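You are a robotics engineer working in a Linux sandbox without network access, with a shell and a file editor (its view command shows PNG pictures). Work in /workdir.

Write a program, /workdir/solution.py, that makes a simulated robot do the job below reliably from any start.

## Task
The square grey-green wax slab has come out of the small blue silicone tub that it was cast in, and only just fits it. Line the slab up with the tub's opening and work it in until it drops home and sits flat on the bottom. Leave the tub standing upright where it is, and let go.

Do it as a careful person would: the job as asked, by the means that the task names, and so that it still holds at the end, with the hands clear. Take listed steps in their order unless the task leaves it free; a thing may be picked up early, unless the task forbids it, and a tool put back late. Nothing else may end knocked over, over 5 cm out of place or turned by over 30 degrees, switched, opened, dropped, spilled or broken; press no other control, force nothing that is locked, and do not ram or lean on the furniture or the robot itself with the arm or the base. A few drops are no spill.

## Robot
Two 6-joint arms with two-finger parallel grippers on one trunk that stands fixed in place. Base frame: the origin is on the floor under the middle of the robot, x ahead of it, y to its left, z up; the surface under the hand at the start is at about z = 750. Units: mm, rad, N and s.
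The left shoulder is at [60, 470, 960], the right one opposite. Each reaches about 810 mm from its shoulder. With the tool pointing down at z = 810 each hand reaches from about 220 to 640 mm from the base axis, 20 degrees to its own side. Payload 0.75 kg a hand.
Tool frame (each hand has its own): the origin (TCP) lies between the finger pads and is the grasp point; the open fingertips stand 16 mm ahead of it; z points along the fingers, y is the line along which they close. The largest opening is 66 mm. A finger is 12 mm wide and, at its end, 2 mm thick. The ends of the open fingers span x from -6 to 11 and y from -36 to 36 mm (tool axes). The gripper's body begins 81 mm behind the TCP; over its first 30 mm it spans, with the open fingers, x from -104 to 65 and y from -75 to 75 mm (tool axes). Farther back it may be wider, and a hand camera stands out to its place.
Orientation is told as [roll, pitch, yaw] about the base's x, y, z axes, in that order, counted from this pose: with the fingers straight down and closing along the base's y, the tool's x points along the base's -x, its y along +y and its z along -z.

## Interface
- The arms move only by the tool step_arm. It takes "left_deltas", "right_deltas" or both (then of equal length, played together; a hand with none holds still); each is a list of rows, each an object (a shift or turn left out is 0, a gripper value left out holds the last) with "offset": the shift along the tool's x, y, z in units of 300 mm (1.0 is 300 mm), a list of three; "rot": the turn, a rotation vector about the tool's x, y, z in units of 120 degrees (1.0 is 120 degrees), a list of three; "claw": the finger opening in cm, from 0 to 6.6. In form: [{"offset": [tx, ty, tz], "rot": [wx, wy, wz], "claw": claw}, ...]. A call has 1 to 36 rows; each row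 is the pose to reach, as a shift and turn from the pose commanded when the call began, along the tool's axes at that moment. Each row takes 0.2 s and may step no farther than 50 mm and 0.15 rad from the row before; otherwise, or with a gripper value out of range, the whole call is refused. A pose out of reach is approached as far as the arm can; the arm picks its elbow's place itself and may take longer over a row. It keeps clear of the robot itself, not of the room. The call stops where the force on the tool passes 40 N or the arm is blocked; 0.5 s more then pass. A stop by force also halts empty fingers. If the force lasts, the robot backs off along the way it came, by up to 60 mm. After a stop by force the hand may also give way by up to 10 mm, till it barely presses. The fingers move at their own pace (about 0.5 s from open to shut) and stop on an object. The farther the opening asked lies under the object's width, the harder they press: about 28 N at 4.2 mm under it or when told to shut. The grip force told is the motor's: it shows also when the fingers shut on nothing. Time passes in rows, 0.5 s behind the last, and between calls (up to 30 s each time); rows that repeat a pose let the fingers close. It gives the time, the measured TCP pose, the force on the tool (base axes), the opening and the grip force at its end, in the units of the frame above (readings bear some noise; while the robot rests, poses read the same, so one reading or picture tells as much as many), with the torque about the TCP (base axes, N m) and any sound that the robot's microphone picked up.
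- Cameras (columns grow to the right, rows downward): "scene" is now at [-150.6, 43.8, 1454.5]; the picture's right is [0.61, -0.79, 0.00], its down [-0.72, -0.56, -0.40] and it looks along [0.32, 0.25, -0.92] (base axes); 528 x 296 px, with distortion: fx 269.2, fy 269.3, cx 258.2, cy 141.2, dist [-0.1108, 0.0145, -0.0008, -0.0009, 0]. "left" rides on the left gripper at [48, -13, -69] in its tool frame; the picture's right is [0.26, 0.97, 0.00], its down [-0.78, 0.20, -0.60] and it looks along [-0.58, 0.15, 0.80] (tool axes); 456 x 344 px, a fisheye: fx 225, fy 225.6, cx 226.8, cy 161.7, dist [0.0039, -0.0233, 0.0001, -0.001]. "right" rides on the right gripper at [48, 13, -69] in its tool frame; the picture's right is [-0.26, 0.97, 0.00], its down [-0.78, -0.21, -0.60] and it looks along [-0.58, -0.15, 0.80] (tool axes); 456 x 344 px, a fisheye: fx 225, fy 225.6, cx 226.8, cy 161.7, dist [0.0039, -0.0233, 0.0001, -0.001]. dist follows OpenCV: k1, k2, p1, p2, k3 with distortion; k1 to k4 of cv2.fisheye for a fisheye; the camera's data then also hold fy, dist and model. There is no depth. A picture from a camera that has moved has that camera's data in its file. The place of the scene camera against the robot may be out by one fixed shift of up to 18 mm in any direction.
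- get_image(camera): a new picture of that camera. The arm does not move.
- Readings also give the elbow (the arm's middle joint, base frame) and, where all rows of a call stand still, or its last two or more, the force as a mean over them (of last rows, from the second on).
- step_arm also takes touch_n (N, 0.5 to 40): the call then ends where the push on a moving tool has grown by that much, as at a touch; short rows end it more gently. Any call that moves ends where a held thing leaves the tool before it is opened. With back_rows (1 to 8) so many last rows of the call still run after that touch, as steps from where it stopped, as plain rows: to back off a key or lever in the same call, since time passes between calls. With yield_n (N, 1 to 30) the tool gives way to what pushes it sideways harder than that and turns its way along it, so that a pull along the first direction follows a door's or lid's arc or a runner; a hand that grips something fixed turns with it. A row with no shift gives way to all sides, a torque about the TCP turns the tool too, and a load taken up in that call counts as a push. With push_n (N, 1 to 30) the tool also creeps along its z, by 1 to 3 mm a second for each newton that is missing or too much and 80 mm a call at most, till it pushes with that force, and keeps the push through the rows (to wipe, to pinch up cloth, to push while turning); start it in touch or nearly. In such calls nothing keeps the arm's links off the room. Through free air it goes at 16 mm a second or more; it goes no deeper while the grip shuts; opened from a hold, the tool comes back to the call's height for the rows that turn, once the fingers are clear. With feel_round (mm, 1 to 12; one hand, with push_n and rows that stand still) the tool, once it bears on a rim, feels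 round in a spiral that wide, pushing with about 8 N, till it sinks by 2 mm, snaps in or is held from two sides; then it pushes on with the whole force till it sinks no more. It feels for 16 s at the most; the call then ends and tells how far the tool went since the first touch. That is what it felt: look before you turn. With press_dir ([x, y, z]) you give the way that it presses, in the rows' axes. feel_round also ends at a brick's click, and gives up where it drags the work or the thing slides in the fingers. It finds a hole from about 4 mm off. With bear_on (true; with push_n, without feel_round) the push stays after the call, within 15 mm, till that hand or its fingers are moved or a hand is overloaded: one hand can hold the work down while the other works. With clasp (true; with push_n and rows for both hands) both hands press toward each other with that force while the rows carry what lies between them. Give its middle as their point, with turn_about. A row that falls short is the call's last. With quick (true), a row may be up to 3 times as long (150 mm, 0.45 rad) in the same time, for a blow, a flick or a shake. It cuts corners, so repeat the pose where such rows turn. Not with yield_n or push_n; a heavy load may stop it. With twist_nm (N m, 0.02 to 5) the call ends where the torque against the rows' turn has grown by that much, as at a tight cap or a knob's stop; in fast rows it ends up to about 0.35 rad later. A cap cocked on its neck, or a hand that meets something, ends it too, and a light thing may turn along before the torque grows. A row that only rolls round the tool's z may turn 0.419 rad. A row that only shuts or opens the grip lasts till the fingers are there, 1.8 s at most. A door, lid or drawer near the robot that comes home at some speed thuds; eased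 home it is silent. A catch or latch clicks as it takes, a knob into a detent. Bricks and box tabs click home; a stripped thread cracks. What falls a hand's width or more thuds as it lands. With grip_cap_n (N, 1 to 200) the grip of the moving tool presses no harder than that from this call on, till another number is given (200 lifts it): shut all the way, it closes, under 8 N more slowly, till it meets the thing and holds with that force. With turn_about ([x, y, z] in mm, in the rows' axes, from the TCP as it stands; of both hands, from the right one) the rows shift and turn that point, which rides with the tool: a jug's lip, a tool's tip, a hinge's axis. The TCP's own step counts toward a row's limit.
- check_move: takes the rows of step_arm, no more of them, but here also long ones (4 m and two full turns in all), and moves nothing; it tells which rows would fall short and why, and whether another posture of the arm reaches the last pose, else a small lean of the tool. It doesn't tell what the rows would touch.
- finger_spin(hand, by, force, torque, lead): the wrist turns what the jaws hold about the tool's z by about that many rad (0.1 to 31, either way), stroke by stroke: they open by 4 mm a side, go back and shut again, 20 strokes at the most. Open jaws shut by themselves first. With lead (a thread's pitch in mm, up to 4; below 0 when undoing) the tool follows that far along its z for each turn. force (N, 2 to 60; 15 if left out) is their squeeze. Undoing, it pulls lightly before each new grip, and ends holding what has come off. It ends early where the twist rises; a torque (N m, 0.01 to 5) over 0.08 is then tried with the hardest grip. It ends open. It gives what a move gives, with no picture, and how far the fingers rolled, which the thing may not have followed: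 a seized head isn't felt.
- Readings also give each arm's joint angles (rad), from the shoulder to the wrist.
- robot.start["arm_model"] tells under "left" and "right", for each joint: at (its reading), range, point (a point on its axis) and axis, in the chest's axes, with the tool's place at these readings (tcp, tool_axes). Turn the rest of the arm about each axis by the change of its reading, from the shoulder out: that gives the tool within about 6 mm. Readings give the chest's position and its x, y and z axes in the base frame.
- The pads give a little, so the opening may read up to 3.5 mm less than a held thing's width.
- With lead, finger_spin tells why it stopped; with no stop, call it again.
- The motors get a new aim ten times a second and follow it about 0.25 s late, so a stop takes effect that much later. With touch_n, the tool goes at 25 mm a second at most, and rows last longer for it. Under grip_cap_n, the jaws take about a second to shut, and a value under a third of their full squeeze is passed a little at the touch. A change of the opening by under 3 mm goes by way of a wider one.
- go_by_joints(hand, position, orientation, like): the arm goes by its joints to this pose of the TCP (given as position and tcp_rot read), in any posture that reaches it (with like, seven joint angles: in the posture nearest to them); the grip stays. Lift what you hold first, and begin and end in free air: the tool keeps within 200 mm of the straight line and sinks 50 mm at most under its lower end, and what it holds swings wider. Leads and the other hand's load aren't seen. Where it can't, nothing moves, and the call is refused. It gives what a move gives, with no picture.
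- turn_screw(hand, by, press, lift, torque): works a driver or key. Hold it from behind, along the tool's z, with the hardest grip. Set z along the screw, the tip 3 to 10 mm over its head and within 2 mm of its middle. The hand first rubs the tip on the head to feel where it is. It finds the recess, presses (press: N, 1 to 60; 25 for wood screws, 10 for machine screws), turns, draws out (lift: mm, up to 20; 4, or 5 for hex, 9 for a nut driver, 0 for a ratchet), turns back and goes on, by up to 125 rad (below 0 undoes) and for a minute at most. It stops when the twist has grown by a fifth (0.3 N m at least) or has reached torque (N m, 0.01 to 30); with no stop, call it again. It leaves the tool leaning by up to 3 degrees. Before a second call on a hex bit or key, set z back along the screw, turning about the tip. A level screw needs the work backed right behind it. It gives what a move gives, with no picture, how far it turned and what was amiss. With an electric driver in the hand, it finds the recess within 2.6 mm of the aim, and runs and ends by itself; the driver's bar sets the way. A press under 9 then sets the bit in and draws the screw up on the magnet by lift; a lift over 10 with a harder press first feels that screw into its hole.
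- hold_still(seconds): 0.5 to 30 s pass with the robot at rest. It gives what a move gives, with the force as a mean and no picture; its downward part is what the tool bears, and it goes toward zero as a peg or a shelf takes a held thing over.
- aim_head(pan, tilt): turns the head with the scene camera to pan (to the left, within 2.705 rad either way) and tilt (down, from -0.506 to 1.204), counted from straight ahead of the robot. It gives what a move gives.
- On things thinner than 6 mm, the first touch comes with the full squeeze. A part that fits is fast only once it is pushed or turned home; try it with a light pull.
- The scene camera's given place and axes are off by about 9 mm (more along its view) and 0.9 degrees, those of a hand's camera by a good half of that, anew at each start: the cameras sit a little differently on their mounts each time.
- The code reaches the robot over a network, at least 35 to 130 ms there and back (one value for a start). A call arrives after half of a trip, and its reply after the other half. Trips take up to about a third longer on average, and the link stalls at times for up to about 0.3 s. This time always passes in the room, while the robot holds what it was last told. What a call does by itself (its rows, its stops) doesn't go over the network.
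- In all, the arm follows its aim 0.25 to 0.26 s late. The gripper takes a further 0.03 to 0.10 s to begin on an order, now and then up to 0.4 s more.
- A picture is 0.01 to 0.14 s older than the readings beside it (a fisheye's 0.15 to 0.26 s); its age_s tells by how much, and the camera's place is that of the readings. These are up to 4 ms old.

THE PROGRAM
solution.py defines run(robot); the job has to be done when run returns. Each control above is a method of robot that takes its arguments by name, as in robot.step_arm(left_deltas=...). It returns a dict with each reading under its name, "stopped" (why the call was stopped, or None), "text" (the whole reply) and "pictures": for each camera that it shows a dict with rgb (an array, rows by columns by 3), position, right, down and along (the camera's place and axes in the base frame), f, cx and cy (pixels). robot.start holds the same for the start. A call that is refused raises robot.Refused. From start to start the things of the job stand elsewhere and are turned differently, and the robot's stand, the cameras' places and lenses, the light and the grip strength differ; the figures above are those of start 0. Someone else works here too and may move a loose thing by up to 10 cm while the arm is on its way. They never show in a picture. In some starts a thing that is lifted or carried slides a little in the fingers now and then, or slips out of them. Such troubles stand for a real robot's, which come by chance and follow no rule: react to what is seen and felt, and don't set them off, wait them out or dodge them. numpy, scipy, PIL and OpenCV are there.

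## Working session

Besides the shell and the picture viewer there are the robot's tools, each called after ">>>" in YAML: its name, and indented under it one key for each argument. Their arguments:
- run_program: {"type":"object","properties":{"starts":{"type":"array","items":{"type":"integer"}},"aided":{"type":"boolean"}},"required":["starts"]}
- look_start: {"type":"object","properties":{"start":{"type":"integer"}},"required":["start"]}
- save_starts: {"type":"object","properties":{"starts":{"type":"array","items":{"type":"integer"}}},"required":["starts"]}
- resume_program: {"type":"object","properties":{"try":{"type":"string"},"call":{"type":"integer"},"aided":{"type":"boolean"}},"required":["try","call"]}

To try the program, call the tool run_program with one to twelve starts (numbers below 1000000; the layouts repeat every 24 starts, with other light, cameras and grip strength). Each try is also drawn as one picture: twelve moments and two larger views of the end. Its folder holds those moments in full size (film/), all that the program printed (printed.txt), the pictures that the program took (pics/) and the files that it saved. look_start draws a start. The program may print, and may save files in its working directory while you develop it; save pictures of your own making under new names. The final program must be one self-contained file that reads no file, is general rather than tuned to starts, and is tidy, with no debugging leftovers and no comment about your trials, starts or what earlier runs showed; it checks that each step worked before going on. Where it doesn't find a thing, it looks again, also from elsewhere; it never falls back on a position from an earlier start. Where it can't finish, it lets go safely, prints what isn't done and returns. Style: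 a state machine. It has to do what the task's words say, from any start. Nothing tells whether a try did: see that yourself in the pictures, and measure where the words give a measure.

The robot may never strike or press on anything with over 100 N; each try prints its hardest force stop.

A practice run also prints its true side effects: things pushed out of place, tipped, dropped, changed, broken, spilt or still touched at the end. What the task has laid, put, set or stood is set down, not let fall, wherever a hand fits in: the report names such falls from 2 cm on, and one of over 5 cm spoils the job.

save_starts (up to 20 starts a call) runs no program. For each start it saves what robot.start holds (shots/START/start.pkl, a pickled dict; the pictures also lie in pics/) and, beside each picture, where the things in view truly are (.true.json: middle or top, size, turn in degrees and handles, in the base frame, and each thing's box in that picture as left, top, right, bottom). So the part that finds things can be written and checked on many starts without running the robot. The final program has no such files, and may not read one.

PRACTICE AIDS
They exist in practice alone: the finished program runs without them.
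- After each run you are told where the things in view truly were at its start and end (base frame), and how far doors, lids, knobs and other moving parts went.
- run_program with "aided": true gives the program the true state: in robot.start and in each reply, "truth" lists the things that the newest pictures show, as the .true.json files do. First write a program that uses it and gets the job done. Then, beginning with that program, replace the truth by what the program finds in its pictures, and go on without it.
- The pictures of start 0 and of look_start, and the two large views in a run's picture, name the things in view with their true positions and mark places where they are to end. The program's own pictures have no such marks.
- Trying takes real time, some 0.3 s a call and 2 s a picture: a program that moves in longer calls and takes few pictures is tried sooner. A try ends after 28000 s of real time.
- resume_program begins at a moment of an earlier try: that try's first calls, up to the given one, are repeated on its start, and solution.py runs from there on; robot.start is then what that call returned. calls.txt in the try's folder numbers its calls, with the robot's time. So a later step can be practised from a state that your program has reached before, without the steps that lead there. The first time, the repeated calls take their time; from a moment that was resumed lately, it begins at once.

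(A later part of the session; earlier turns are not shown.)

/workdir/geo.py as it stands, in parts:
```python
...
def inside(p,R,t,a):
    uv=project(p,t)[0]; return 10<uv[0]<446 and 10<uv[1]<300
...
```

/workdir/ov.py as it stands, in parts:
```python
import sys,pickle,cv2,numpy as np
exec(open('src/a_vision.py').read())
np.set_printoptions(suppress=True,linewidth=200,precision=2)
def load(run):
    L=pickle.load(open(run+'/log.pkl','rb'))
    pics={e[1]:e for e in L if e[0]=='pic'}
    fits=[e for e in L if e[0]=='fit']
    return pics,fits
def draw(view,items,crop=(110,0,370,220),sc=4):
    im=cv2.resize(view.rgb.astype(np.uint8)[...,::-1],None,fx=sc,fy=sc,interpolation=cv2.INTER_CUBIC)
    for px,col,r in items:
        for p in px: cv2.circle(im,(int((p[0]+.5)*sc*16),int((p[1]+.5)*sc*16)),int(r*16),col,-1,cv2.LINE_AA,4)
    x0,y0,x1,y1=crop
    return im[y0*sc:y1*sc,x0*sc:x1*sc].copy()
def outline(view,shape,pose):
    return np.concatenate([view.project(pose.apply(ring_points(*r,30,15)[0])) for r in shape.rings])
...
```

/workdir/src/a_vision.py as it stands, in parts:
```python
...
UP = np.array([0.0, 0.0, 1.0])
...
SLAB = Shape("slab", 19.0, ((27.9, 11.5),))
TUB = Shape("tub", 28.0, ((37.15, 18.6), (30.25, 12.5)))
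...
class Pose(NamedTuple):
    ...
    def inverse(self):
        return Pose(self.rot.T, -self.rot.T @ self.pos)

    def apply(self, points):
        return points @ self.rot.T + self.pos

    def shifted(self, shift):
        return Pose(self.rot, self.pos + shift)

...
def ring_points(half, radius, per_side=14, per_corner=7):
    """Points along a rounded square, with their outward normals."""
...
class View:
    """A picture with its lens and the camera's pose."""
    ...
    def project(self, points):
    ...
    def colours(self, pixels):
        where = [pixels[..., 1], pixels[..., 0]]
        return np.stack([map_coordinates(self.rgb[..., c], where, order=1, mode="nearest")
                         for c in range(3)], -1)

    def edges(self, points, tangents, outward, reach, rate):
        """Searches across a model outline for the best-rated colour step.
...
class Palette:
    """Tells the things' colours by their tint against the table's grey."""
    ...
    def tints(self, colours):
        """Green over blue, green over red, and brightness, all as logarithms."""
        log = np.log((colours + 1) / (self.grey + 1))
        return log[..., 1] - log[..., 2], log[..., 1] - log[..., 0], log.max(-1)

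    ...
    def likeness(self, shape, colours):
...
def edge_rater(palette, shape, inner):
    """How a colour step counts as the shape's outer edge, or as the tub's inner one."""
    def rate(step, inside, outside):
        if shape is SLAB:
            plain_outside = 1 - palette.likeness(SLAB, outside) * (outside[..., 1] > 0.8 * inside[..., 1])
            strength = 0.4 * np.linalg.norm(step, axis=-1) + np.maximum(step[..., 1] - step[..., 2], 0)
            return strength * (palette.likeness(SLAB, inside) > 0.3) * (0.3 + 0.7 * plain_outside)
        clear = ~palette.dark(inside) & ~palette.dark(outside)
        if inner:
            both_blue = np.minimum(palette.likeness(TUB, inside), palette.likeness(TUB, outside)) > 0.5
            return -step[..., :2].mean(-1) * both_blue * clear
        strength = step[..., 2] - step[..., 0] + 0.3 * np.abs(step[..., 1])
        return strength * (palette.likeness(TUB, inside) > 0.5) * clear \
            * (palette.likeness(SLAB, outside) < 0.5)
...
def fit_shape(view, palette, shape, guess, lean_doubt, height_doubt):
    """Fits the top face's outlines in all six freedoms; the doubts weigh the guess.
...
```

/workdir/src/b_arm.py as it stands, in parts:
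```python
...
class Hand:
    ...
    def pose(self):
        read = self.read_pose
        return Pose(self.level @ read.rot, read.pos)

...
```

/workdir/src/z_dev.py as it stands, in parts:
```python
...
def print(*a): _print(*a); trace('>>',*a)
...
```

>>> run_program:
  starts: [1,2,3,4,5,6,7,8]
  aided: true

```text
start 1: the program ran to its end; ended at 82 s after 47 calls; force stops 0; side effects: none; picture: runs/008_start1/film.png
truly, at the start (base frame, mm): grey-green wax slab middle [350.0, 35.0, 759.0], turned -100.0 degrees; blue tub top [367.0, -132.0, 754.0], turned -110.0 degrees; blue silicone tub middle [367.0, -132.0, 764.0], turned -110.0 degrees; seven-cup succulent mould middle [561.0, -113.0, 836.0], turned -80.0 degrees; kitchen scale tare button middle [539.0, 20.0, 769.0], slid to -0.0 (shut 0.0, open 2.0); round candle glass middle [560.0, 210.0, 773.0], turned -90.0 degrees; tool case lid middle [623.0, -125.0, 815.0], turned to -0.0 degrees (shut 0.0, open 100.0); pink heart mould middle [584.0, -291.0, 756.0], turned -87.0 degrees; kitchen scale middle [625.0, 75.0, 759.0], turned -90.0 degrees; white tool case middle [623.0, -125.0, 778.0], turned -90.0 degrees; round candle glass middle [650.0, 215.0, 773.0], turned -90.0 degrees; tabbed wick middle [632.0, 277.0, 785.0], turned -90.0 degrees; green wax cactus middle [678.0, -295.0, 764.0], turned -82.0 degrees; brown mailer box middle [552.0, 350.0, 763.0], turned -88.0 degrees; plain white heart tealight middle [699.0, -204.0, 764.0], turned -90.0 degrees; rose-shaped wax succulent middle [651.0, -418.0, 759.0], turned -90.0 degrees
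truly, at the end (base frame, mm): grey-green wax slab middle [366.0, -133.0, 763.0], turned -109.0 degrees; blue tub top [367.0, -132.0, 754.0], turned -110.0 degrees; blue silicone tub middle [367.0, -132.0, 764.0], turned -110.0 degrees; brown mailer box middle [552.0, 350.0, 763.0], turned -88.0 degrees; round candle glass middle [560.0, 210.0, 773.0], turned -90.0 degrees; pink heart mould middle [584.0, -291.0, 756.0], turned -87.0 degrees; seven-cup succulent mould middle [561.0, -113.0, 836.0], turned -80.0 degrees; ink pad middle [600.0, 495.0, 758.0], turned -90.0 degrees; flat daisy mould middle [573.0, -511.0, 755.0], turned -77.0 degrees; tabbed wick middle [632.0, 277.0, 785.0], turned -90.0 degrees; rubber stamp middle [660.0, 350.0, 789.0], turned -85.0 degrees; lime wax heart middle [676.0, -383.0, 810.0], turned 159.0 degrees; tabbed wick middle [664.0, 289.0, 785.0], turned -90.0 degrees; tool case lid middle [623.0, -125.0, 815.0], turned to -0.0 degrees (shut 0.0, open 100.0); rose-shaped wax succulent middle [651.0, -418.0, 759.0], turned -90.0 degrees; round candle glass middle [650.0, 215.0, 773.0], turned -90.0 degrees
truly, parts that move: kitchen scale tare button slides from 0 (shut) to 2 (open) mm: -0 at the start, -0 to -0 on the way, -0 at the end; tool case lid turns from 0 (shut) to 100 (open) degrees: -0 at the start, -0 to -0 on the way, -0 at the end
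take: lost sight of the slab
lift: the held slab can't be made out
inspect [-1.1 -0.2 -5.3] 0.5 [1.1 0.3]
Done: the slab sits flat on the bottom of the tub.

start 2: the program ran to its end; ended at 115 s after 80 calls; force stops 0; side effects: none; picture: runs/008_start2/film.png
truly, at the start (base frame, mm): grey-green wax slab middle [410.0, 197.0, 759.0], turned 46.0 degrees; blue tub top [293.0, 54.0, 754.0], turned -131.0 degrees; blue silicone tub middle [293.0, 54.0, 764.0], turned -131.0 degrees; tabbed wick middle [550.0, 315.0, 785.0], turned -90.0 degrees; brown mailer box middle [502.0, 400.0, 763.0], turned -88.0 degrees; tabbed wick middle [582.0, 327.0, 785.0], turned -90.0 degrees; round candle glass middle [510.0, 260.0, 773.0], turned -90.0 degrees; tabbed wick middle [614.0, 339.0, 785.0], turned -90.0 degrees; rubber stamp middle [610.0, 400.0, 789.0], turned -85.0 degrees; seven-cup succulent mould middle [511.0, -63.0, 836.0], turned -80.0 degrees; round candle glass middle [600.0, 265.0, 773.0], turned -90.0 degrees; plain pink glass candle middle [775.0, 420.0, 1018.0], turned -90.0 degrees; ink pad middle [550.0, 545.0, 758.0], turned -90.0 degrees; kitchen scale tare button middle [489.0, 70.0, 769.0], slid to -0.0 (shut 0.0, open 2.0); cup of lavender buds middle [780.0, 250.0, 1018.0], turned -90.0 degrees; teaspoon middle [785.0, 325.0, 1000.0], turned -2.0 degrees
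truly, at the end (base frame, mm): grey-green wax slab middle [294.0, 54.0, 763.0], turned 48.0 degrees; blue tub top [293.0, 54.0, 754.0], turned -131.0 degrees; brown mailer box middle [502.0, 400.0, 763.0], turned -88.0 degrees; round candle glass middle [510.0, 260.0, 773.0], turned -90.0 degrees; tabbed wick middle [550.0, 315.0, 785.0], turned -90.0 degrees; pink heart mould middle [534.0, -241.0, 756.0], turned -87.0 degrees; flat daisy mould middle [523.0, -461.0, 755.0], turned -77.0 degrees; tabbed wick middle [582.0, 327.0, 785.0], turned -90.0 degrees; small flower mould middle [485.0, -533.0, 756.0], turned -65.0 degrees; blue silicone tub middle [293.0, 54.0, 764.0], turned -131.0 degrees; tabbed wick middle [614.0, 339.0, 785.0], turned -90.0 degrees; round candle glass middle [600.0, 265.0, 773.0], turned -90.0 degrees; rubber stamp middle [610.0, 400.0, 789.0], turned -85.0 degrees; lime wax heart middle [626.0, -333.0, 810.0], turned 159.0 degrees; rose-shaped wax succulent middle [601.0, -368.0, 759.0], turned -90.0 degrees; seven-cup succulent mould middle [511.0, -63.0, 836.0], turned -80.0 degrees
truly, parts that move: kitchen scale tare button slides from 0 (shut) to 2 (open) mm: -0 at the start, -0 to -0 on the way, -0 at the end; tool case lid turns from 0 (shut) to 100 (open) degrees: -0 at the start, -0 to -0 on the way, -0 at the end
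insert: the slab doesn't come into line with the tub
insert: the slab doesn't come into line with the tub
inspect [ 0.4 -1.2 -5.8] 0.2 [1.2 0.5]
Done: the slab sits flat on the bottom of the tub.

start 3: the program ran to its end; ended at 44 s after 29 calls; force stops 0; side effects: wax slab is still touched; picture: runs/008_start3/film.png
truly, at the start (base frame, mm): grey-green wax slab middle [402.0, 140.0, 759.0], turned -179.0 degrees; blue tub top [308.0, -104.0, 754.0], turned 93.0 degrees; seven-cup succulent mould middle [511.0, -113.0, 836.0], turned -80.0 degrees; blue silicone tub middle [308.0, -104.0, 764.0], turned 93.0 degrees; tool case lid middle [573.0, -125.0, 815.0], turned to -0.0 degrees (shut 0.0, open 100.0); kitchen scale tare button middle [489.0, 20.0, 769.0], slid to -0.0 (shut 0.0, open 2.0); white tool case middle [573.0, -125.0, 778.0], turned -90.0 degrees; pink heart mould middle [534.0, -291.0, 756.0], turned -87.0 degrees; round candle glass middle [510.0, 210.0, 773.0], turned -90.0 degrees; kitchen scale middle [575.0, 75.0, 759.0], turned -90.0 degrees; plain white heart tealight middle [649.0, -204.0, 764.0], turned -90.0 degrees; black plastic spacer middle [648.0, -237.0, 753.0], turned -174.0 degrees; green wax cactus middle [628.0, -295.0, 764.0], turned -82.0 degrees; tabbed wick middle [550.0, 265.0, 785.0], turned -90.0 degrees; plain white heart tealight middle [676.0, -264.0, 764.0], turned -90.0 degrees; orange daisy heart tealight middle [694.0, -230.0, 764.0], turned -90.0 degrees
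truly, at the end (base frame, mm): grey-green wax slab middle [402.0, 141.0, 801.0], turned -179.0 degrees; blue tub top [308.0, -104.0, 754.0], turned 93.0 degrees; round candle glass middle [510.0, 210.0, 773.0], turned -90.0 degrees; kitchen scale middle [575.0, 75.0, 759.0], turned -90.0 degrees; tabbed wick middle [550.0, 265.0, 785.0], turned -90.0 degrees; round candle glass middle [600.0, 215.0, 773.0], turned -90.0 degrees; tabbed wick middle [582.0, 277.0, 785.0], turned -90.0 degrees; brown mailer box middle [502.0, 350.0, 763.0], turned -88.0 degrees; tabbed wick middle [614.0, 289.0, 785.0], turned -90.0 degrees; blue silicone tub middle [308.0, -104.0, 764.0], turned 93.0 degrees; seven-cup succulent mould middle [511.0, -113.0, 836.0], turned -80.0 degrees; order card middle [678.0, 216.0, 751.0], its own corners [[651.0, 256.0, 750.0], [651.0, 176.0, 750.0], [706.0, 176.0, 750.0], [706.0, 256.0, 750.0]], 100% lying open; rubber stamp middle [610.0, 350.0, 789.0], turned -85.0 degrees; pink heart mould middle [534.0, -291.0, 756.0], turned -87.0 degrees; tool case lid middle [573.0, -125.0, 815.0], turned to -0.0 degrees (shut 0.0, open 100.0); white tool case middle [573.0, -125.0, 778.0], turned -90.0 degrees
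truly, parts that move: tool case lid turns from 0 (shut) to 100 (open) degrees: -0 at the start, -0 to -0 on the way, -0 at the end; kitchen scale tare button slides from 0 (shut) to 2 (open) mm: -0 at the start, -0 to -0 on the way, -0 at the end
take: lost sight of the slab
lift: the held slab can't be made out
Traceback (most recent call last):
  File "solution.py", line 1008, in run
    try: Job(_Spy(robot)).run()
         ~~~~~~~~~~~~~~~~~~~~^^
  File "solution.py", line 697, in run
    state = state()
  File "solution.py", line 1002, in g
    trace('==',n,*([f'{self.leg.hand.side} pitch{np.degrees(self.leg.pitch):.0f} relay={self.leg.stopover is not None}'] if self.leg else []), *([f'held {_f(Pose(FINGERS_DOWN,np.zeros(3))@self.held)}'] if self.held else [])); return f(self)
                                                                                                                                                                                                                                         ~^^^^^^
  File "solution.py", line 892, in find_tub
    self.hand.level = self.tub_level[self.hand]
                      ~~~~~~~~~~~~~~^^^^^^^^^^^
KeyError: <<run_path>.Hand object at 0x7f2f5bf90ec0>

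start 4: the program ran to its end; ended at 80 s after 53 calls; force stops 0; side effects: wax slab is still touched; picture: runs/008_start4/film.png
truly, at the start (base frame, mm): grey-green wax slab middle [291.0, 120.0, 759.0], turned -51.0 degrees; blue tub top [235.0, 10.0, 754.0], turned -34.0 degrees; seven-cup succulent mould middle [511.0, -63.0, 836.0], turned -80.0 degrees; round candle glass middle [510.0, 260.0, 773.0], turned -90.0 degrees; tabbed wick middle [550.0, 315.0, 785.0], turned -90.0 degrees; blue silicone tub middle [235.0, 10.0, 764.0], turned -34.0 degrees; brown mailer box middle [502.0, 400.0, 763.0], turned -88.0 degrees; tool case lid middle [573.0, -75.0, 815.0], turned to -0.0 degrees (shut 0.0, open 100.0); tabbed wick middle [582.0, 327.0, 785.0], turned -90.0 degrees; kitchen scale tare button middle [489.0, 70.0, 769.0], slid to -0.0 (shut 0.0, open 2.0); tabbed wick middle [614.0, 339.0, 785.0], turned -90.0 degrees; round candle glass middle [600.0, 265.0, 773.0], turned -90.0 degrees; white tool case middle [573.0, -75.0, 778.0], turned -90.0 degrees; rubber stamp middle [610.0, 400.0, 789.0], turned -85.0 degrees; pink heart mould middle [534.0, -241.0, 756.0], turned -87.0 degrees; kitchen scale middle [575.0, 125.0, 759.0], turned -90.0 degrees
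truly, at the end (base frame, mm): grey-green wax slab middle [236.0, 7.0, 803.0], turned -124.0 degrees; blue tub top [235.0, 10.0, 754.0], turned -34.0 degrees; blue silicone tub middle [235.0, 10.0, 764.0], turned -34.0 degrees; kitchen scale tare button middle [489.0, 70.0, 769.0], slid to -0.0 (shut 0.0, open 2.0); seven-cup succulent mould middle [511.0, -63.0, 836.0], turned -80.0 degrees; flat daisy mould middle [523.0, -461.0, 755.0], turned -77.0 degrees; pink heart mould middle [534.0, -241.0, 756.0], turned -87.0 degrees; small flower mould middle [484.0, -533.0, 756.0], turned -65.0 degrees; tool case lid middle [573.0, -75.0, 815.0], turned to -0.0 degrees (shut 0.0, open 100.0); white tool case middle [573.0, -75.0, 778.0], turned -90.0 degrees; kitchen scale middle [575.0, 125.0, 759.0], turned -90.0 degrees; lime wax heart middle [626.0, -333.0, 810.0], turned 159.0 degrees; rose-shaped wax succulent middle [601.0, -368.0, 759.0], turned -90.0 degrees; cactus mould middle [487.0, -588.0, 769.0], turned -90.0 degrees; pointed wax succulent middle [602.0, -399.0, 758.0], turned -90.0 degrees; round candle glass middle [510.0, 260.0, 773.0], turned -90.0 degrees
truly, parts that move: tool case lid turns from 0 (shut) to 100 (open) degrees: -0 at the start, -0 to -0 on the way, -0 at the end; kitchen scale tare button slides from 0 (shut) to 2 (open) mm: -0 at the start, -0 to -0 on the way, -0 at the end
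find_tub: the held slab can't be made out
find_tub: the held slab can't be made out
insert: the held slab can't be made out
find_tub: the held slab can't be made out
find_tub: the held slab can't be made out
find_tub: the held slab can't be made out
find_tub: the held slab can't be made out
find_tub: the held slab can't be made out
find_tub: the held slab can't be made out
Not done

start 5: the program ran to its end; ended at 63 s after 36 calls; force stops 0; side effects: none; picture: runs/008_start5/film.png
truly, at the start (base frame, mm): grey-green wax slab middle [369.0, 252.0, 759.0], turned -112.0 degrees; blue tub top [238.0, 39.0, 754.0], turned -154.0 degrees; seven-cup succulent mould middle [511.0, -13.0, 836.0], turned -80.0 degrees; blue silicone tub middle [238.0, 39.0, 764.0], turned -154.0 degrees; tool case lid middle [573.0, -25.0, 815.0], turned to -0.0 degrees (shut 0.0, open 100.0); kitchen scale tare button middle [489.0, 120.0, 769.0], slid to -0.0 (shut 0.0, open 2.0); white tool case middle [573.0, -25.0, 778.0], turned -90.0 degrees; pink heart mould middle [534.0, -191.0, 756.0], turned -87.0 degrees; brown mailer box middle [502.0, 450.0, 763.0], turned -88.0 degrees; kitchen scale middle [575.0, 175.0, 759.0], turned -90.0 degrees; tabbed wick middle [550.0, 365.0, 785.0], turned -90.0 degrees; round candle glass middle [510.0, 310.0, 773.0], turned -90.0 degrees; plain white heart tealight middle [649.0, -103.0, 764.0], turned -90.0 degrees; tabbed wick middle [582.0, 377.0, 785.0], turned -90.0 degrees; green wax cactus middle [628.0, -195.0, 764.0], turned -82.0 degrees; ink pad middle [550.0, 595.0, 758.0], turned -90.0 degrees
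truly, at the end (base frame, mm): grey-green wax slab middle [238.0, 40.0, 763.0], turned -63.0 degrees; blue tub top [238.0, 39.0, 754.0], turned -153.0 degrees; round candle glass middle [510.0, 310.0, 773.0], turned -90.0 degrees; brown mailer box middle [502.0, 450.0, 763.0], turned -88.0 degrees; flat daisy mould middle [523.0, -411.0, 755.0], turned -77.0 degrees; small flower mould middle [485.0, -483.0, 756.0], turned -65.0 degrees; cactus mould middle [488.0, -538.0, 769.0], turned -90.0 degrees; kitchen scale tare button middle [489.0, 120.0, 769.0], slid to -0.0 (shut 0.0, open 2.0); pink heart mould middle [534.0, -191.0, 756.0], turned -87.0 degrees; round candle glass middle [600.0, 315.0, 773.0], turned -90.0 degrees; blue silicone tub middle [238.0, 39.0, 764.0], turned -153.0 degrees; rose-shaped wax succulent middle [601.0, -318.0, 759.0], turned -90.0 degrees; pointed wax succulent middle [602.0, -349.0, 758.0], turned -90.0 degrees; lime wax heart middle [626.0, -283.0, 810.0], turned 159.0 degrees; lime wax heart middle [632.0, -295.0, 803.0], turned 77.0 degrees; kitchen scale middle [575.0, 175.0, 759.0], turned -90.0 degrees
truly, parts that move: tool case lid turns from 0 (shut) to 100 (open) degrees: -0 at the start, -0 to -0 on the way, -0 at the end; kitchen scale tare button slides from 0 (shut) to 2 (open) mm: -0 at the start, -0 to -0 on the way, -0 at the end
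inspect [ 0.7  1.2 -6. ] 0.2 [1.4 0.2]
Done: the slab sits flat on the bottom of the tub.

start 6: the program ran to its end; ended at 59 s after 35 calls; force stops 0; side effects: wax slab is still touched; picture: runs/008_start6/film.png
truly, at the start (base frame, mm): grey-green wax slab middle [404.0, 60.0, 759.0], turned 115.0 degrees; blue tub top [348.0, -68.0, 754.0], turned 104.0 degrees; seven-cup succulent mould middle [511.0, -63.0, 836.0], turned -80.0 degrees; blue silicone tub middle [348.0, -68.0, 764.0], turned 104.0 degrees; tool case lid middle [573.0, -75.0, 815.0], turned to -0.0 degrees (shut 0.0, open 100.0); pink heart mould middle [534.0, -241.0, 756.0], turned -87.0 degrees; white tool case middle [573.0, -75.0, 778.0], turned -90.0 degrees; green wax cactus middle [628.0, -245.0, 764.0], turned -82.0 degrees; kitchen scale tare button middle [489.0, 70.0, 769.0], slid to -0.0 (shut 0.0, open 2.0); lime wax heart middle [626.0, -333.0, 810.0], turned 159.0 degrees; plain white heart tealight middle [649.0, -154.0, 764.0], turned -90.0 degrees; ochre wax heart middle [616.0, -302.0, 754.0], turned 110.0 degrees; lime wax heart middle [646.0, -330.0, 808.0], turned 27.0 degrees; tulip glass of lime hearts middle [636.0, -339.0, 777.0], turned -39.0 degrees; rose-shaped wax succulent middle [601.0, -368.0, 759.0], turned -90.0 degrees; plain white heart tealight middle [676.0, -214.0, 764.0], turned -90.0 degrees
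truly, at the end (base frame, mm): grey-green wax slab middle [349.0, -66.0, 803.0], turned 104.0 degrees; blue tub top [348.0, -68.0, 754.0], turned 104.0 degrees; blue silicone tub middle [348.0, -68.0, 764.0], turned 104.0 degrees; seven-cup succulent mould middle [511.0, -63.0, 836.0], turned -80.0 degrees; kitchen scale tare button middle [489.0, 70.0, 769.0], slid to -0.0 (shut 0.0, open 2.0); tool case lid middle [573.0, -75.0, 815.0], turned to -0.0 degrees (shut 0.0, open 100.0); white tool case middle [573.0, -75.0, 778.0], turned -90.0 degrees; pink heart mould middle [534.0, -241.0, 756.0], turned -87.0 degrees; brown mailer box middle [502.0, 400.0, 763.0], turned -88.0 degrees; round candle glass middle [510.0, 260.0, 773.0], turned -90.0 degrees; kitchen scale middle [575.0, 125.0, 759.0], turned -90.0 degrees; plain white heart tealight middle [649.0, -154.0, 764.0], turned -90.0 degrees; green wax cactus middle [628.0, -245.0, 764.0], turned -82.0 degrees; plain white heart tealight middle [676.0, -214.0, 764.0], turned -90.0 degrees; round candle glass middle [600.0, 265.0, 773.0], turned -90.0 degrees; rubber stamp middle [610.0, 400.0, 789.0], turned -85.0 degrees
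truly, parts that move: tool case lid turns from 0 (shut) to 100 (open) degrees: -0 at the start, -0 to -0 on the way, -0 at the end; kitchen scale tare button slides from 0 (shut) to 2 (open) mm: -0 at the start, -0 to -0 on the way, -0 at the end
lift: the held slab can't be made out
find_tub: the held slab can't be made out
find_tub: the held slab can't be made out
find_tub: the held slab can't be made out
find_tub: the held slab can't be made out
find_tub: the held slab can't be made out
find_tub: the held slab can't be made out
find_tub: the held slab can't be made out
find_tub: the held slab can't be made out
Not done

start 7: the program ran to its end; ended at 58 s after 35 calls; force stops 0; side effects: wax slab is still touched; picture: runs/008_start7/film.png
truly, at the start (base frame, mm): grey-green wax slab middle [372.0, 51.0, 759.0], turned 32.0 degrees; blue tub top [338.0, -160.0, 754.0], turned -164.0 degrees; blue silicone tub middle [338.0, -160.0, 764.0], turned -164.0 degrees; seven-cup succulent mould middle [611.0, -113.0, 836.0], turned -80.0 degrees; kitchen scale tare button middle [589.0, 20.0, 769.0], slid to -0.0 (shut 0.0, open 2.0); round candle glass middle [610.0, 210.0, 773.0], turned -90.0 degrees; tool case lid middle [673.0, -125.0, 815.0], turned to -0.0 degrees (shut 0.0, open 100.0); kitchen scale middle [675.0, 75.0, 759.0], turned -90.0 degrees; pink heart mould middle [634.0, -291.0, 756.0], turned -87.0 degrees; white tool case middle [673.0, -125.0, 778.0], turned -90.0 degrees; brown mailer box middle [602.0, 350.0, 763.0], turned -88.0 degrees; round candle glass middle [700.0, 215.0, 773.0], turned -90.0 degrees
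truly, at the end (base frame, mm): grey-green wax slab middle [340.0, -161.0, 802.0], turned 16.0 degrees; blue tub top [338.0, -160.0, 754.0], turned -164.0 degrees; blue silicone tub middle [338.0, -160.0, 764.0], turned -164.0 degrees; seven-cup succulent mould middle [611.0, -113.0, 836.0], turned -80.0 degrees; kitchen scale tare button middle [589.0, 20.0, 769.0], slid to -0.0 (shut 0.0, open 2.0); pink heart mould middle [634.0, -291.0, 756.0], turned -87.0 degrees; tool case lid middle [673.0, -125.0, 815.0], turned to -0.0 degrees (shut 0.0, open 100.0); white tool case middle [673.0, -125.0, 778.0], turned -90.0 degrees; brown mailer box middle [602.0, 350.0, 763.0], turned -88.0 degrees; round candle glass middle [610.0, 210.0, 773.0], turned -90.0 degrees; kitchen scale middle [675.0, 75.0, 759.0], turned -90.0 degrees; green wax cactus middle [728.0, -295.0, 764.0], turned -82.0 degrees; plain white heart tealight middle [749.0, -204.0, 764.0], turned -90.0 degrees; ink pad middle [650.0, 495.0, 758.0], turned -90.0 degrees; rubber stamp middle [710.0, 350.0, 789.0], turned -85.0 degrees; rose-shaped wax succulent middle [701.0, -418.0, 759.0], turned -90.0 degrees
truly, parts that move: kitchen scale tare button slides from 0 (shut) to 2 (open) mm: -0 at the start, -0 to -0 on the way, -0 at the end; tool case lid turns from 0 (shut) to 100 (open) degrees: -0 at the start, -0 to -0 on the way, -0 at the end
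lift: the held slab can't be made out
find_tub: the held slab can't be made out
find_tub: the held slab can't be made out
find_tub: the held slab can't be made out
find_tub: the held slab can't be made out
find_tub: the held slab can't be made out
find_tub: the held slab can't be made out
find_tub: the held slab can't be made out
find_tub: the held slab can't be made out
Not done

start 8: the program ran to its end; ended at 92 s after 58 calls; force stops 0; side effects: none; picture: runs/008_start8/film.png
truly, at the start (base frame, mm): grey-green wax slab middle [258.0, 163.0, 759.0], turned -165.0 degrees; blue tub top [369.0, -87.0, 754.0], turned 142.0 degrees; blue silicone tub middle [369.0, -87.0, 764.0], turned 142.0 degrees; kitchen scale tare button middle [539.0, 120.0, 769.0], slid to -0.0 (shut 0.0, open 2.0); round candle glass middle [560.0, 310.0, 773.0], turned -90.0 degrees; seven-cup succulent mould middle [561.0, -13.0, 836.0], turned -80.0 degrees; kitchen scale middle [625.0, 175.0, 759.0], turned -90.0 degrees; round candle glass middle [650.0, 315.0, 773.0], turned -90.0 degrees; brown mailer box middle [552.0, 450.0, 763.0], turned -88.0 degrees; tool case lid middle [623.0, -25.0, 815.0], turned to -0.0 degrees (shut 0.0, open 100.0); pink heart mould middle [584.0, -191.0, 756.0], turned -87.0 degrees
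truly, at the end (base frame, mm): grey-green wax slab middle [369.0, -85.0, 763.0], turned 141.0 degrees; blue tub top [369.0, -87.0, 754.0], turned 142.0 degrees; blue silicone tub middle [369.0, -87.0, 764.0], turned 142.0 degrees; round candle glass middle [560.0, 310.0, 773.0], turned -90.0 degrees; small flower mould middle [534.0, -483.0, 756.0], turned -65.0 degrees; flat daisy mould middle [573.0, -411.0, 755.0], turned -77.0 degrees; brown mailer box middle [552.0, 450.0, 763.0], turned -88.0 degrees; cactus mould middle [538.0, -538.0, 769.0], turned -90.0 degrees; kitchen scale tare button middle [539.0, 120.0, 769.0], slid to -0.0 (shut 0.0, open 2.0); pink heart mould middle [584.0, -191.0, 756.0], turned -87.0 degrees; rose-shaped wax succulent middle [651.0, -318.0, 759.0], turned -90.0 degrees; pointed wax succulent middle [652.0, -349.0, 758.0], turned -90.0 degrees; round candle glass middle [650.0, 315.0, 773.0], turned -90.0 degrees; lime wax heart middle [676.0, -283.0, 810.0], turned 159.0 degrees; heat dial middle [578.0, -584.0, 778.0], turned to 0.0 degrees (shut 0.0, open 252.0); plump-leaved wax succulent middle [666.0, -378.0, 757.0], turned -90.0 degrees
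truly, parts that move: kitchen scale tare button slides from 0 (shut) to 2 (open) mm: -0 at the start, -0 to -0 on the way, -0 at the end; tool case lid turns from 0 (shut) to 100 (open) degrees: -0 at the start, -0 to -0 on the way, -0 at the end; heat dial turns from 0 (shut) to 252 (open) degrees: 0 at the start, 0 to 0 on the way, 0 at the end
inspect [ 1.2  0.7 -5.6] 0.5 [1.3 0.5]
Done: the slab sits flat on the bottom of the tub.
```

```bash
cd /workdir && cat > fails.py <<'EOF'
# show pictures in which the best fit of a shape was poor
from ov import *
ims=[]
thr=float(sys.argv[1])
for run in sys.argv[2:]:
    pics,fits=load(run); done=0
    keys=sorted({(f[1],f[2]) for f in fits})
    for n,name in keys:
        fs=[f for f in fits if f[1]==n and f[2]==name]; f=max(fs,key=lambda f:f[8])
        if f[8]>=thr or done>=2: continue
        done+=1
        view=View(pics[n][3],Pose(*f[3])); shape=SLAB if name=='slab' else TUB
        pal=Palette(np.zeros((1,3))); pal.grey=f[9]; pose=Pose(*f[7])
        items=[(outline(view,shape,Pose(*fs[0][4])),(255,255,255),.6),(outline(view,shape,pose),(0,255,255),.7)]
        for inner,ring in enumerate(shape.rings):
            pts,nr=ring_points(*ring)
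            found,_,good=view.edges(pose.apply(pts),np.cross(UP,nr)@pose.rot.T,.2*nr@pose.rot.T,4,edge_rater(pal,shape,inner))
            items.append((found[good],(0,0,255),1.5))
        im=draw(view,items,sc=2); cv2.putText(im,f"{run[5:]} {n} {name} {f[8]:.2f}",(5,20),0,.6,(0,255,255),2); ims.append(im)
        c=view.project(pose.pos); print(run,n,name,round(f[8],2),pal.grey,view.colours(c[None]))
ims=ims[:12]
while len(ims)%4: ims.append(0*ims[0])
cv2.imwrite('m.png',np.vstack([np.hstack(ims[i:i+4]) for i in range(0,len(ims),4)]))
EOF
python3 fails.py 0.55 runs/008_start{1,2,3,4,5,6,7,8}
```

```text
runs/008_start1 16 slab 0.52 [156.27 152.59 149.59] [[102.5   95.66  79.81]]
runs/008_start1 32 slab 0.43 [181.82 177.56 173.71] [[119.   112.33  94.33]]
runs/008_start3 11 slab 0.34 [179.43 183.81 192.86] [[ 99.78 101.78  96.35]]
runs/008_start3 29 slab 0.54 [161.55 169.3  185.35] [[108.52 110.52 104.71]]
runs/008_start4 33 slab 0.53 [172.17 173.26 185.1 ] [[150.77 156.86 143.63]]
runs/008_start4 35 slab 0.55 [165.94 166.97 178.4 ] [[143.58 149.79 137.64]]
runs/008_start6 19 slab 0.5 [170.11 171.46 172.79] [[108.62 104.52  90.52]]
runs/008_start6 21 slab 0.46 [181.47 184.13 187.8 ] [[149.83 150.   128.81]]
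runs/008_start7 19 slab 0.35 [181.01 167.25 168.53] [[125.37 110.37  96.37]]
runs/008_start7 21 slab 0.49 [159.74 147.   148.94] [[127.29 115.29  99.52]]
```

View /workdir/m.png

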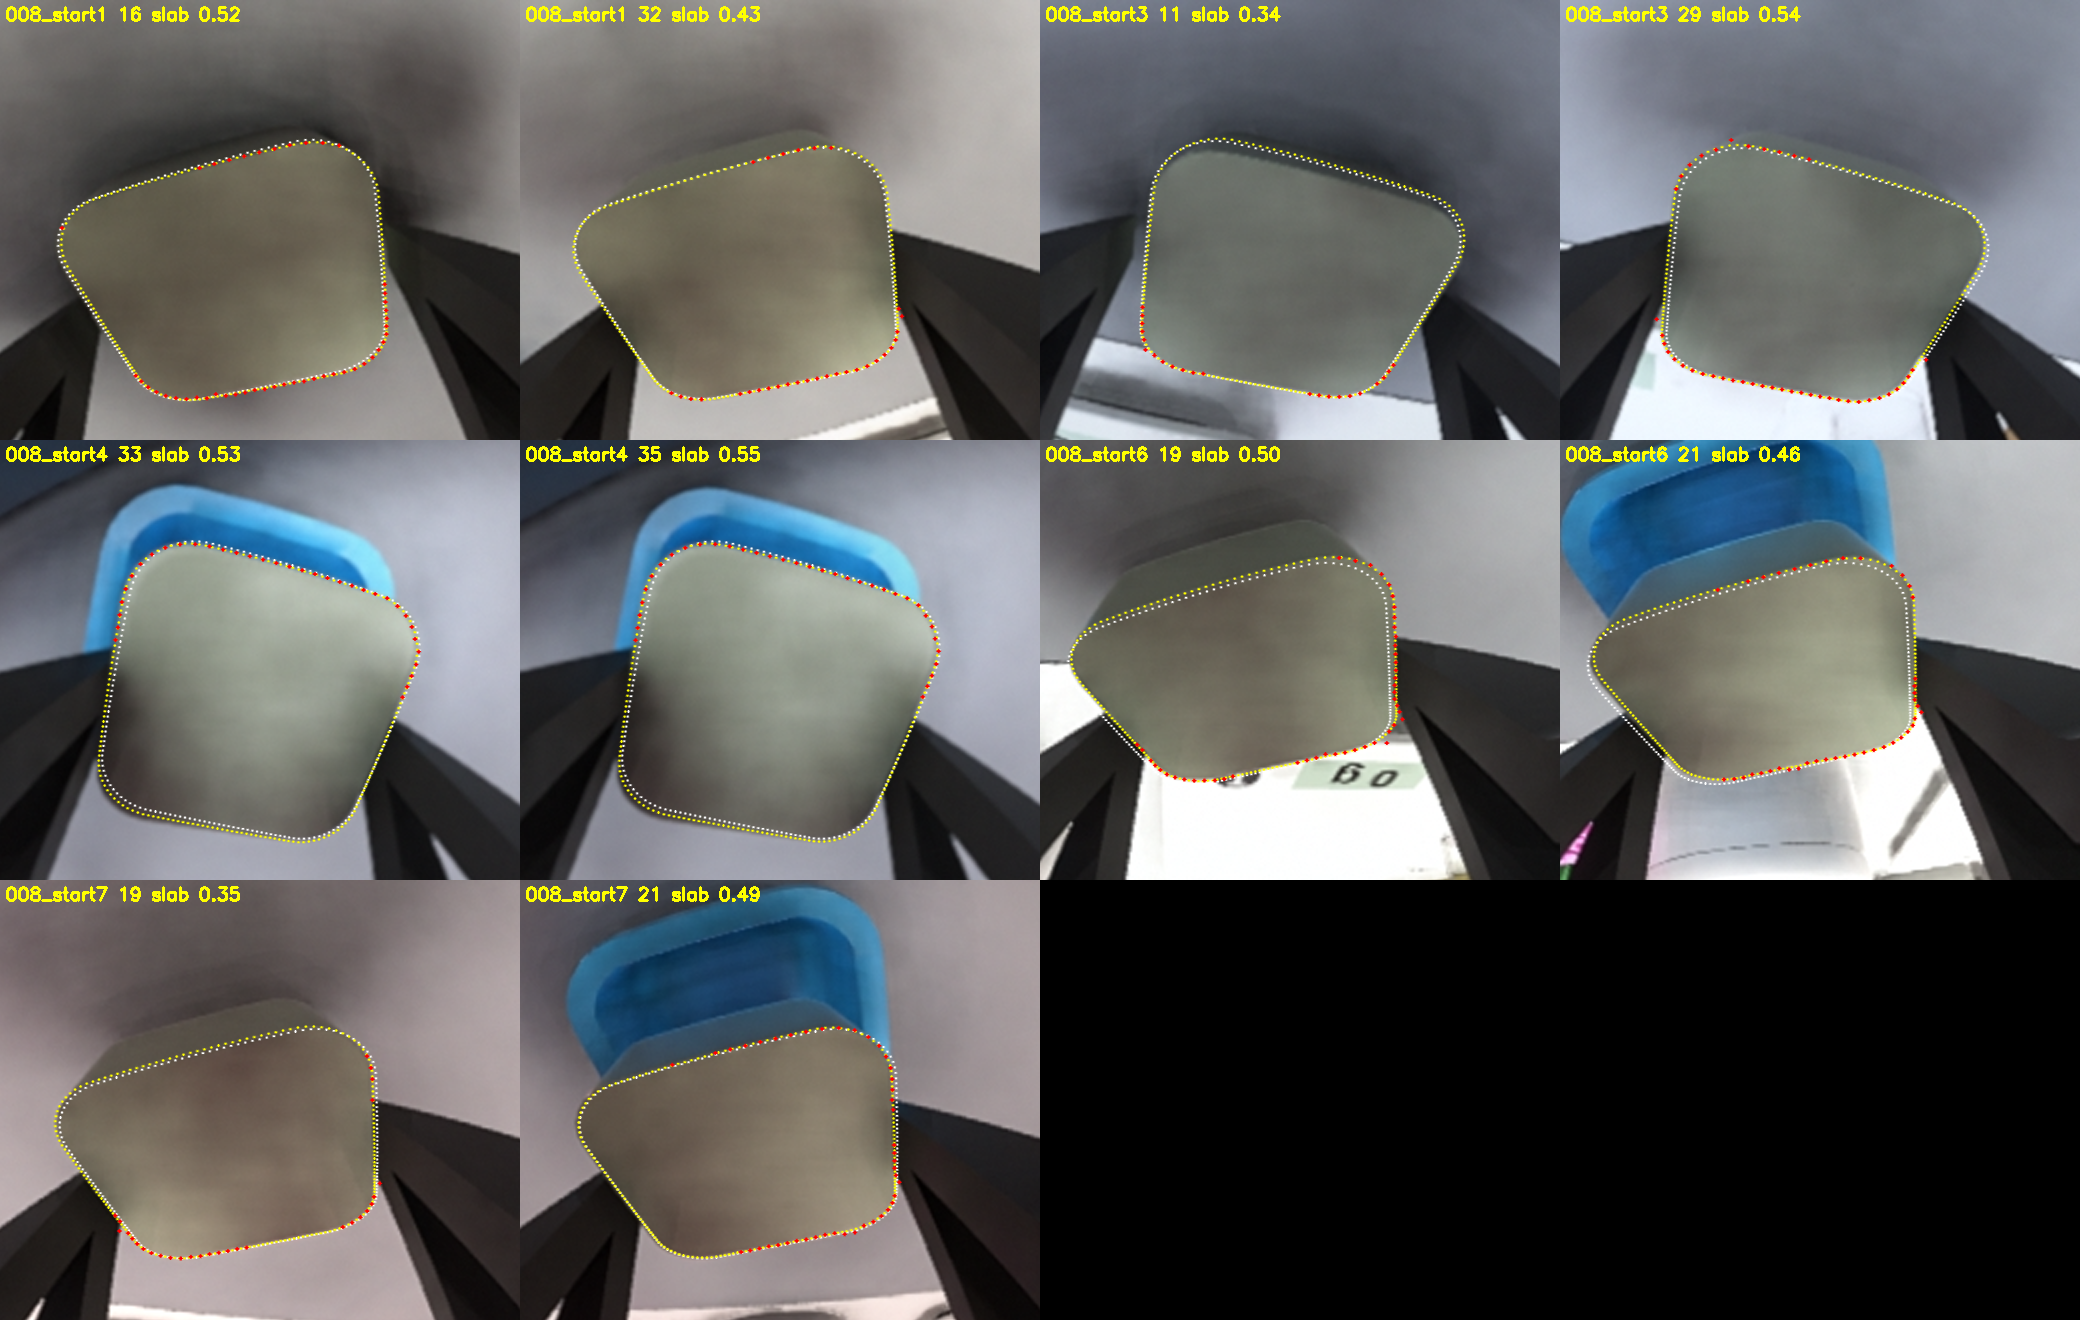

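```bash
cd /workdir && cat > t_slab.py <<'EOF'
from ov import *
import glob
from multiprocessing import Pool
def one(run):
    pics,fits=load(run); out=[]
    for n in sorted({f[1] for f in fits if f[2]=='slab'}):
        fs=[f for f in fits if f[1]==n and f[2]=='slab']; b=max(fs,key=lambda f:f[8]); f=fs[0] if fs[0][8]>b[8]-.15 else b
        view=View(pics[n][3],Pose(*f[3])); pal=Palette(np.zeros((1,3))); pal.grey=f[9]
        r=fit_shape(view,pal,SLAB,Pose(*f[4]),f[5],f[6])
        T=[t for t in pics[n][4] if t['name']=='grey-green wax slab']
        c=view.pose.inverse()@r.pose; c0=view.pose.inverse()@Pose(*b[7])
        # wrong guesses
        w=[fit_shape(view,pal,SLAB,r.pose.shifted(d),f[5],f[6]) for d in ([4,0,0],[-4,0,0],[9,9,0],[-14,0,0],[0,-14,0])]
        bad=[(round(x.share,2),round(float(np.linalg.norm(x.pose.pos-r.pose.pos)),1)) for x in w if np.linalg.norm(x.pose.pos-r.pose.pos)>1 and x.share>.4]
        out.append(f"{run[5:]} {n:3d} {'held' if f[6]==3 else '    '} {b[8]:.2f}->{r.share:.2f} cam {c.pos} d{np.linalg.norm(c.pos-c0.pos):.1f} tilt {np.degrees(np.arccos(-c.rot[2,2])):.1f} lean {np.degrees(r.pose.lean):.1f} true {T[0]['tilt'] if T else None} {bad if bad else ''}")
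    return out
if __name__=='__main__':
    with Pool(8) as p:
        for o in p.map(one,sys.argv[1:]): print('\n'.join(o))
EOF
python3 - <<'EOF'
p='src/a_vision.py'; s=open(p).read()
a=s.index("            plain_outside = 1 -"); b=s.index("        clear = ~palette")
s=s[:a]+'''            over_blue, _, light = palette.tints(inside)
            waxen = np.maximum(palette.likeness(SLAB, inside), np.clip(over_blue / 0.04, 0, 1) * (light > -1.1))
            plain_outside = 1 - palette.likeness(SLAB, outside) * (outside[..., 1] > 0.8 * inside[..., 1])
            strength = 0.4 * np.linalg.norm(step, axis=-1) + np.maximum(step[..., 1] - step[..., 2], 0)
            return strength * np.exp(-np.minimum(light, 0)) * waxen * (0.3 + 0.7 * plain_outside)
'''+s[b:]
open(p,'w').write(s)
EOF
nproc; python3 t_slab.py runs/008_start{1,3,4,6,7} | awk '{k=$1 $4; c[$1 ($3=="held")]++; if (c[$1 ($3=="held")]<9) print}'
```

```text
2
008_start1  10      0.92->1.00 cam [  6.96 -50.29 203.79] d0.0 tilt 51.4 lean 1.5 true 0 
008_start1  12      1.00->1.00 cam [ -1.52 -43.53 139.05] d0.0 tilt 45.2 lean 1.5 true 0 
008_start1  14      0.99->1.00 cam [  0.11 -17.69 104.3 ] d0.0 tilt 44.3 lean 0.4 true 0 
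008_start1  16      0.52->0.89 cam [ 0.42 -4.32 84.06] d0.8 tilt 45.6 lean 1.3 true 0 [(np.float64(0.8), 8.4), (np.float64(0.52), 4.7)]
008_start1  23      1.00->1.00 cam [  7.06 -50.04 206.89] d0.0 tilt 44.5 lean 0.7 true 0 
008_start1  25      1.00->1.00 cam [  4.29 -37.24 133.68] d0.0 tilt 44.3 lean 0.5 true 0 
008_start1  27      0.96->0.96 cam [ -0.57 -18.87 104.97] d0.0 tilt 44.5 lean 0.2 true 0 
008_start1  29      0.71->0.90 cam [-1.05 -4.33 86.35] d0.1 tilt 45.2 lean 1.0 true 0 [(np.float64(0.64), 9.4)]
008_start1  32 held 0.43->0.96 cam [-0.78 -4.42 86.14] d0.5 tilt 45.3 lean 1.4 true 0 [(np.float64(0.75), 2.8), (np.float64(0.57), 5.5)]
008_start1  34 held 0.65->0.95 cam [-0.86 -4.33 86.11] d0.1 tilt 45.3 lean 0.7 true 1 [(np.float64(0.44), 8.4), (np.float64(0.64), 4.9)]
008_start1  36 held 0.69->0.96 cam [-0.76 -4.39 86.2 ] d0.2 tilt 45.4 lean 0.3 true 0 [(np.float64(0.4), 9.3), (np.float64(0.41), 6.9)]
008_start1  38 held 0.69->0.99 cam [-0.79 -4.37 86.21] d0.1 tilt 45.4 lean 0.7 true 1 [(np.float64(0.42), 1.1)]
008_start1  40 held 0.64->0.97 cam [-0.77 -4.39 86.26] d0.1 tilt 45.5 lean 0.3 true 1 [(np.float64(0.46), 4.6), (np.float64(0.41), 9.4)]
008_start3   5      1.00->1.00 cam [  8.1  -68.13 199.36] d0.0 tilt 43.7 lean 2.1 true 0 
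008_start3   7      1.00->1.00 cam [  2.33 -43.02 138.09] d0.0 tilt 44.8 lean 0.5 true 0 
008_start3   9      0.86->0.88 cam [  2.45 -19.19 105.22] d0.1 tilt 41.8 lean 2.5 true 0 [(np.float64(0.6), 8.0)]
008_start3  11      0.34->0.96 cam [ 2.45 -4.18 86.26] d1.4 tilt 47.0 lean 3.1 true 0 
008_start3  18      1.00->1.00 cam [ -4.46 -60.88 207.74] d0.0 tilt 46.1 lean 1.6 true 0 
008_start3  20      1.00->1.00 cam [  1.76 -42.42 137.49] d0.0 tilt 44.9 lean 0.7 true 0 
008_start3  22      0.86->0.80 cam [  2.38 -19.22 103.89] d0.2 tilt 41.2 lean 2.9 true 0 [(np.float64(0.53), 8.4)]
008_start3  24      0.88->0.96 cam [ 2.7  -2.75 85.65] d0.0 tilt 47.5 lean 3.0 true 0 [(np.float64(0.74), 2.8), (np.float64(0.45), 2.6)]
008_start3  29 held 0.54->0.93 cam [ 2.9  -4.29 85.98] d0.1 tilt 44.1 lean 0.2 true 0 [(np.float64(0.8), 2.4), (np.float64(0.8), 2.4)]
008_start4  10      1.00->1.00 cam [  3.01 -60.75 214.19] d0.0 tilt 28.6 lean 0.8 true 0 
008_start4  12      1.00->1.00 cam [  7.36 -50.8  138.44] d0.0 tilt 30.3 lean 1.5 true 0 
008_start4  14      1.00->1.00 cam [  4.66 -26.16 107.19] d0.0 tilt 29.4 lean 0.3 true 0 
008_start4  16      1.00->1.00 cam [  3.8  -24.81 105.48] d0.0 tilt 29.4 lean 0.1 true 0 
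008_start4  18      1.00->1.00 cam [  4.94 -11.84  86.34] d0.0 tilt 30.2 lean 1.1 true 0 
008_start4  20      1.00->1.00 cam [  6.64 -25.01 110.21] d0.0 tilt 29.3 lean 0.9 true 0 
008_start4  22      1.00->1.00 cam [  4.84 -24.7  106.52] d0.0 tilt 29.0 lean 0.3 true 0 
008_start4  24      1.00->1.00 cam [  6.36 -11.02  86.17] d0.0 tilt 29.6 lean 1.0 true 0 
008_start4  31 held 0.92->0.98 cam [  4.21 -10.46  85.51] d0.1 tilt 29.4 lean 0.5 true 0 
008_start4  33 held 0.53->0.96 cam [ 3.99 -9.22 83.73] d1.3 tilt 30.9 lean 3.2 true 4 [(np.float64(0.47), 9.4)]
008_start4  35 held 0.55->0.97 cam [ 4.02 -9.23 83.75] d1.3 tilt 30.9 lean 3.5 true 4 [(np.float64(0.44), 10.1)]
008_start4  37 held 0.56->0.99 cam [ 4.04 -9.2  83.71] d1.3 tilt 31.0 lean 3.7 true 4 [(np.float64(0.42), 8.5)]
008_start4  39 held 0.57->0.97 cam [ 4.   -9.19 83.7 ] d0.9 tilt 31.0 lean 2.9 true 3 [(np.float64(0.44), 9.3)]
008_start4  41 held 0.52->0.99 cam [ 3.99 -9.24 83.79] d0.8 tilt 30.7 lean 2.8 true 3 [(np.float64(0.48), 9.2)]
008_start4  43 held 0.54->0.97 cam [ 4.02 -9.22 83.73] d0.8 tilt 30.8 lean 3.0 true 4 [(np.float64(0.47), 9.3)]
008_start4  45 held 0.51->0.96 cam [ 4.04 -9.18 83.63] d0.9 tilt 31.0 lean 3.2 true 4 [(np.float64(0.44), 9.9)]
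008_start6  10      0.95->0.64 cam [  3.77 -56.6  202.09] d2.0 tilt 53.1 lean 7.2 true 0 [(np.float64(0.95), 2.0), (np.float64(0.43), 24.2), (np.float64(0.94), 2.0)]
008_start6  12      0.96->0.96 cam [ -3.73 -48.53 140.01] d0.0 tilt 59.9 lean 0.0 true 0 [(np.float64(0.51), 16.5)]
008_start6  14      0.86->0.87 cam [ -2.53 -24.23 106.16] d0.0 tilt 60.1 lean 0.3 true 0 [(np.float64(0.46), 9.4), (np.float64(0.41), 22.2)]
008_start6  16      0.57->0.82 cam [ -5.37 -12.11  86.1 ] d0.2 tilt 60.3 lean 0.4 true 0 
008_start6  19 held 0.50->0.89 cam [ -4.38 -12.72  85.06] d0.3 tilt 60.5 lean 1.0 true 1 [(np.float64(0.62), 2.7)]
008_start6  21 held 0.46->0.89 cam [ -4.45 -12.71  85.12] d1.0 tilt 60.9 lean 1.4 true 1 
008_start6  23 held 0.41->0.93 cam [ -4.45 -12.71  85.07] d0.2 tilt 61.0 lean 1.2 true 1 
008_start6  25 held 0.40->0.92 cam [ -4.45 -12.71  85.08] d0.6 tilt 61.0 lean 0.9 true 0 [(np.float64(0.7), 1.0)]
008_start6  27 held 0.41->0.93 cam [ -4.45 -12.7   85.04] d0.8 tilt 61.0 lean 1.0 true 1 
008_start6  29 held 0.44->0.92 cam [ -4.46 -12.7   85.08] d1.5 tilt 61.0 lean 1.0 true 1 
008_start6  31 held 0.44->0.94 cam [ -4.45 -12.71  85.09] d0.8 tilt 61.0 lean 1.0 true 1 
008_start6  33 held 0.43->0.93 cam [ -4.45 -12.69  85.03] d0.7 tilt 61.0 lean 1.1 true 1 [(np.float64(0.53), 7.8)]
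008_start7  10      1.00->1.00 cam [  5.44 -55.77 208.09] d0.0 tilt 52.0 lean 0.2 true 0 [(np.float64(0.6), 13.4)]
008_start7  12      0.99->0.99 cam [  0.85 -45.3  138.74] d0.0 tilt 52.7 lean 0.2 true 0 
008_start7  14      0.80->0.87 cam [  0.61 -20.19 106.57] d0.0 tilt 52.9 lean 0.7 true 0 
008_start7  16      0.58->0.98 cam [ 0.28 -6.33 87.13] d0.1 tilt 52.8 lean 0.2 true 0 [(np.float64(0.54), 5.7)]
008_start7  19 held 0.35->0.94 cam [-0.48 -6.53 86.78] d0.2 tilt 52.5 lean 0.6 true 1 [(np.float64(0.71), 4.4), (np.float64(0.55), 5.6)]
008_start7  21 held 0.49->0.94 cam [-0.43 -6.48 86.92] d0.7 tilt 52.7 lean 0.4 true 1 
008_start7  23 held 0.49->0.95 cam [-0.41 -6.49 86.94] d2.8 tilt 52.7 lean 0.3 true 1 
008_start7  25 held 0.50->0.96 cam [-0.42 -6.49 86.94] d0.8 tilt 52.7 lean 0.2 true 1 
008_start7  27 held 0.44->0.93 cam [-0.43 -6.49 86.95] d4.1 tilt 52.6 lean 0.1 true 1 [(np.float64(0.47), 1.1)]
008_start7  29 held 0.50->0.95 cam [-0.41 -6.47 86.93] d0.3 tilt 52.7 lean 0.4 true 1 
008_start7  31 held 0.48->0.93 cam [-0.44 -6.47 86.94] d1.3 tilt 52.6 lean 0.2 true 1 
008_start7  33 held 0.48->0.92 cam [-0.42 -6.47 86.93] d3.9 tilt 52.6 lean 0.1 true 1 
```

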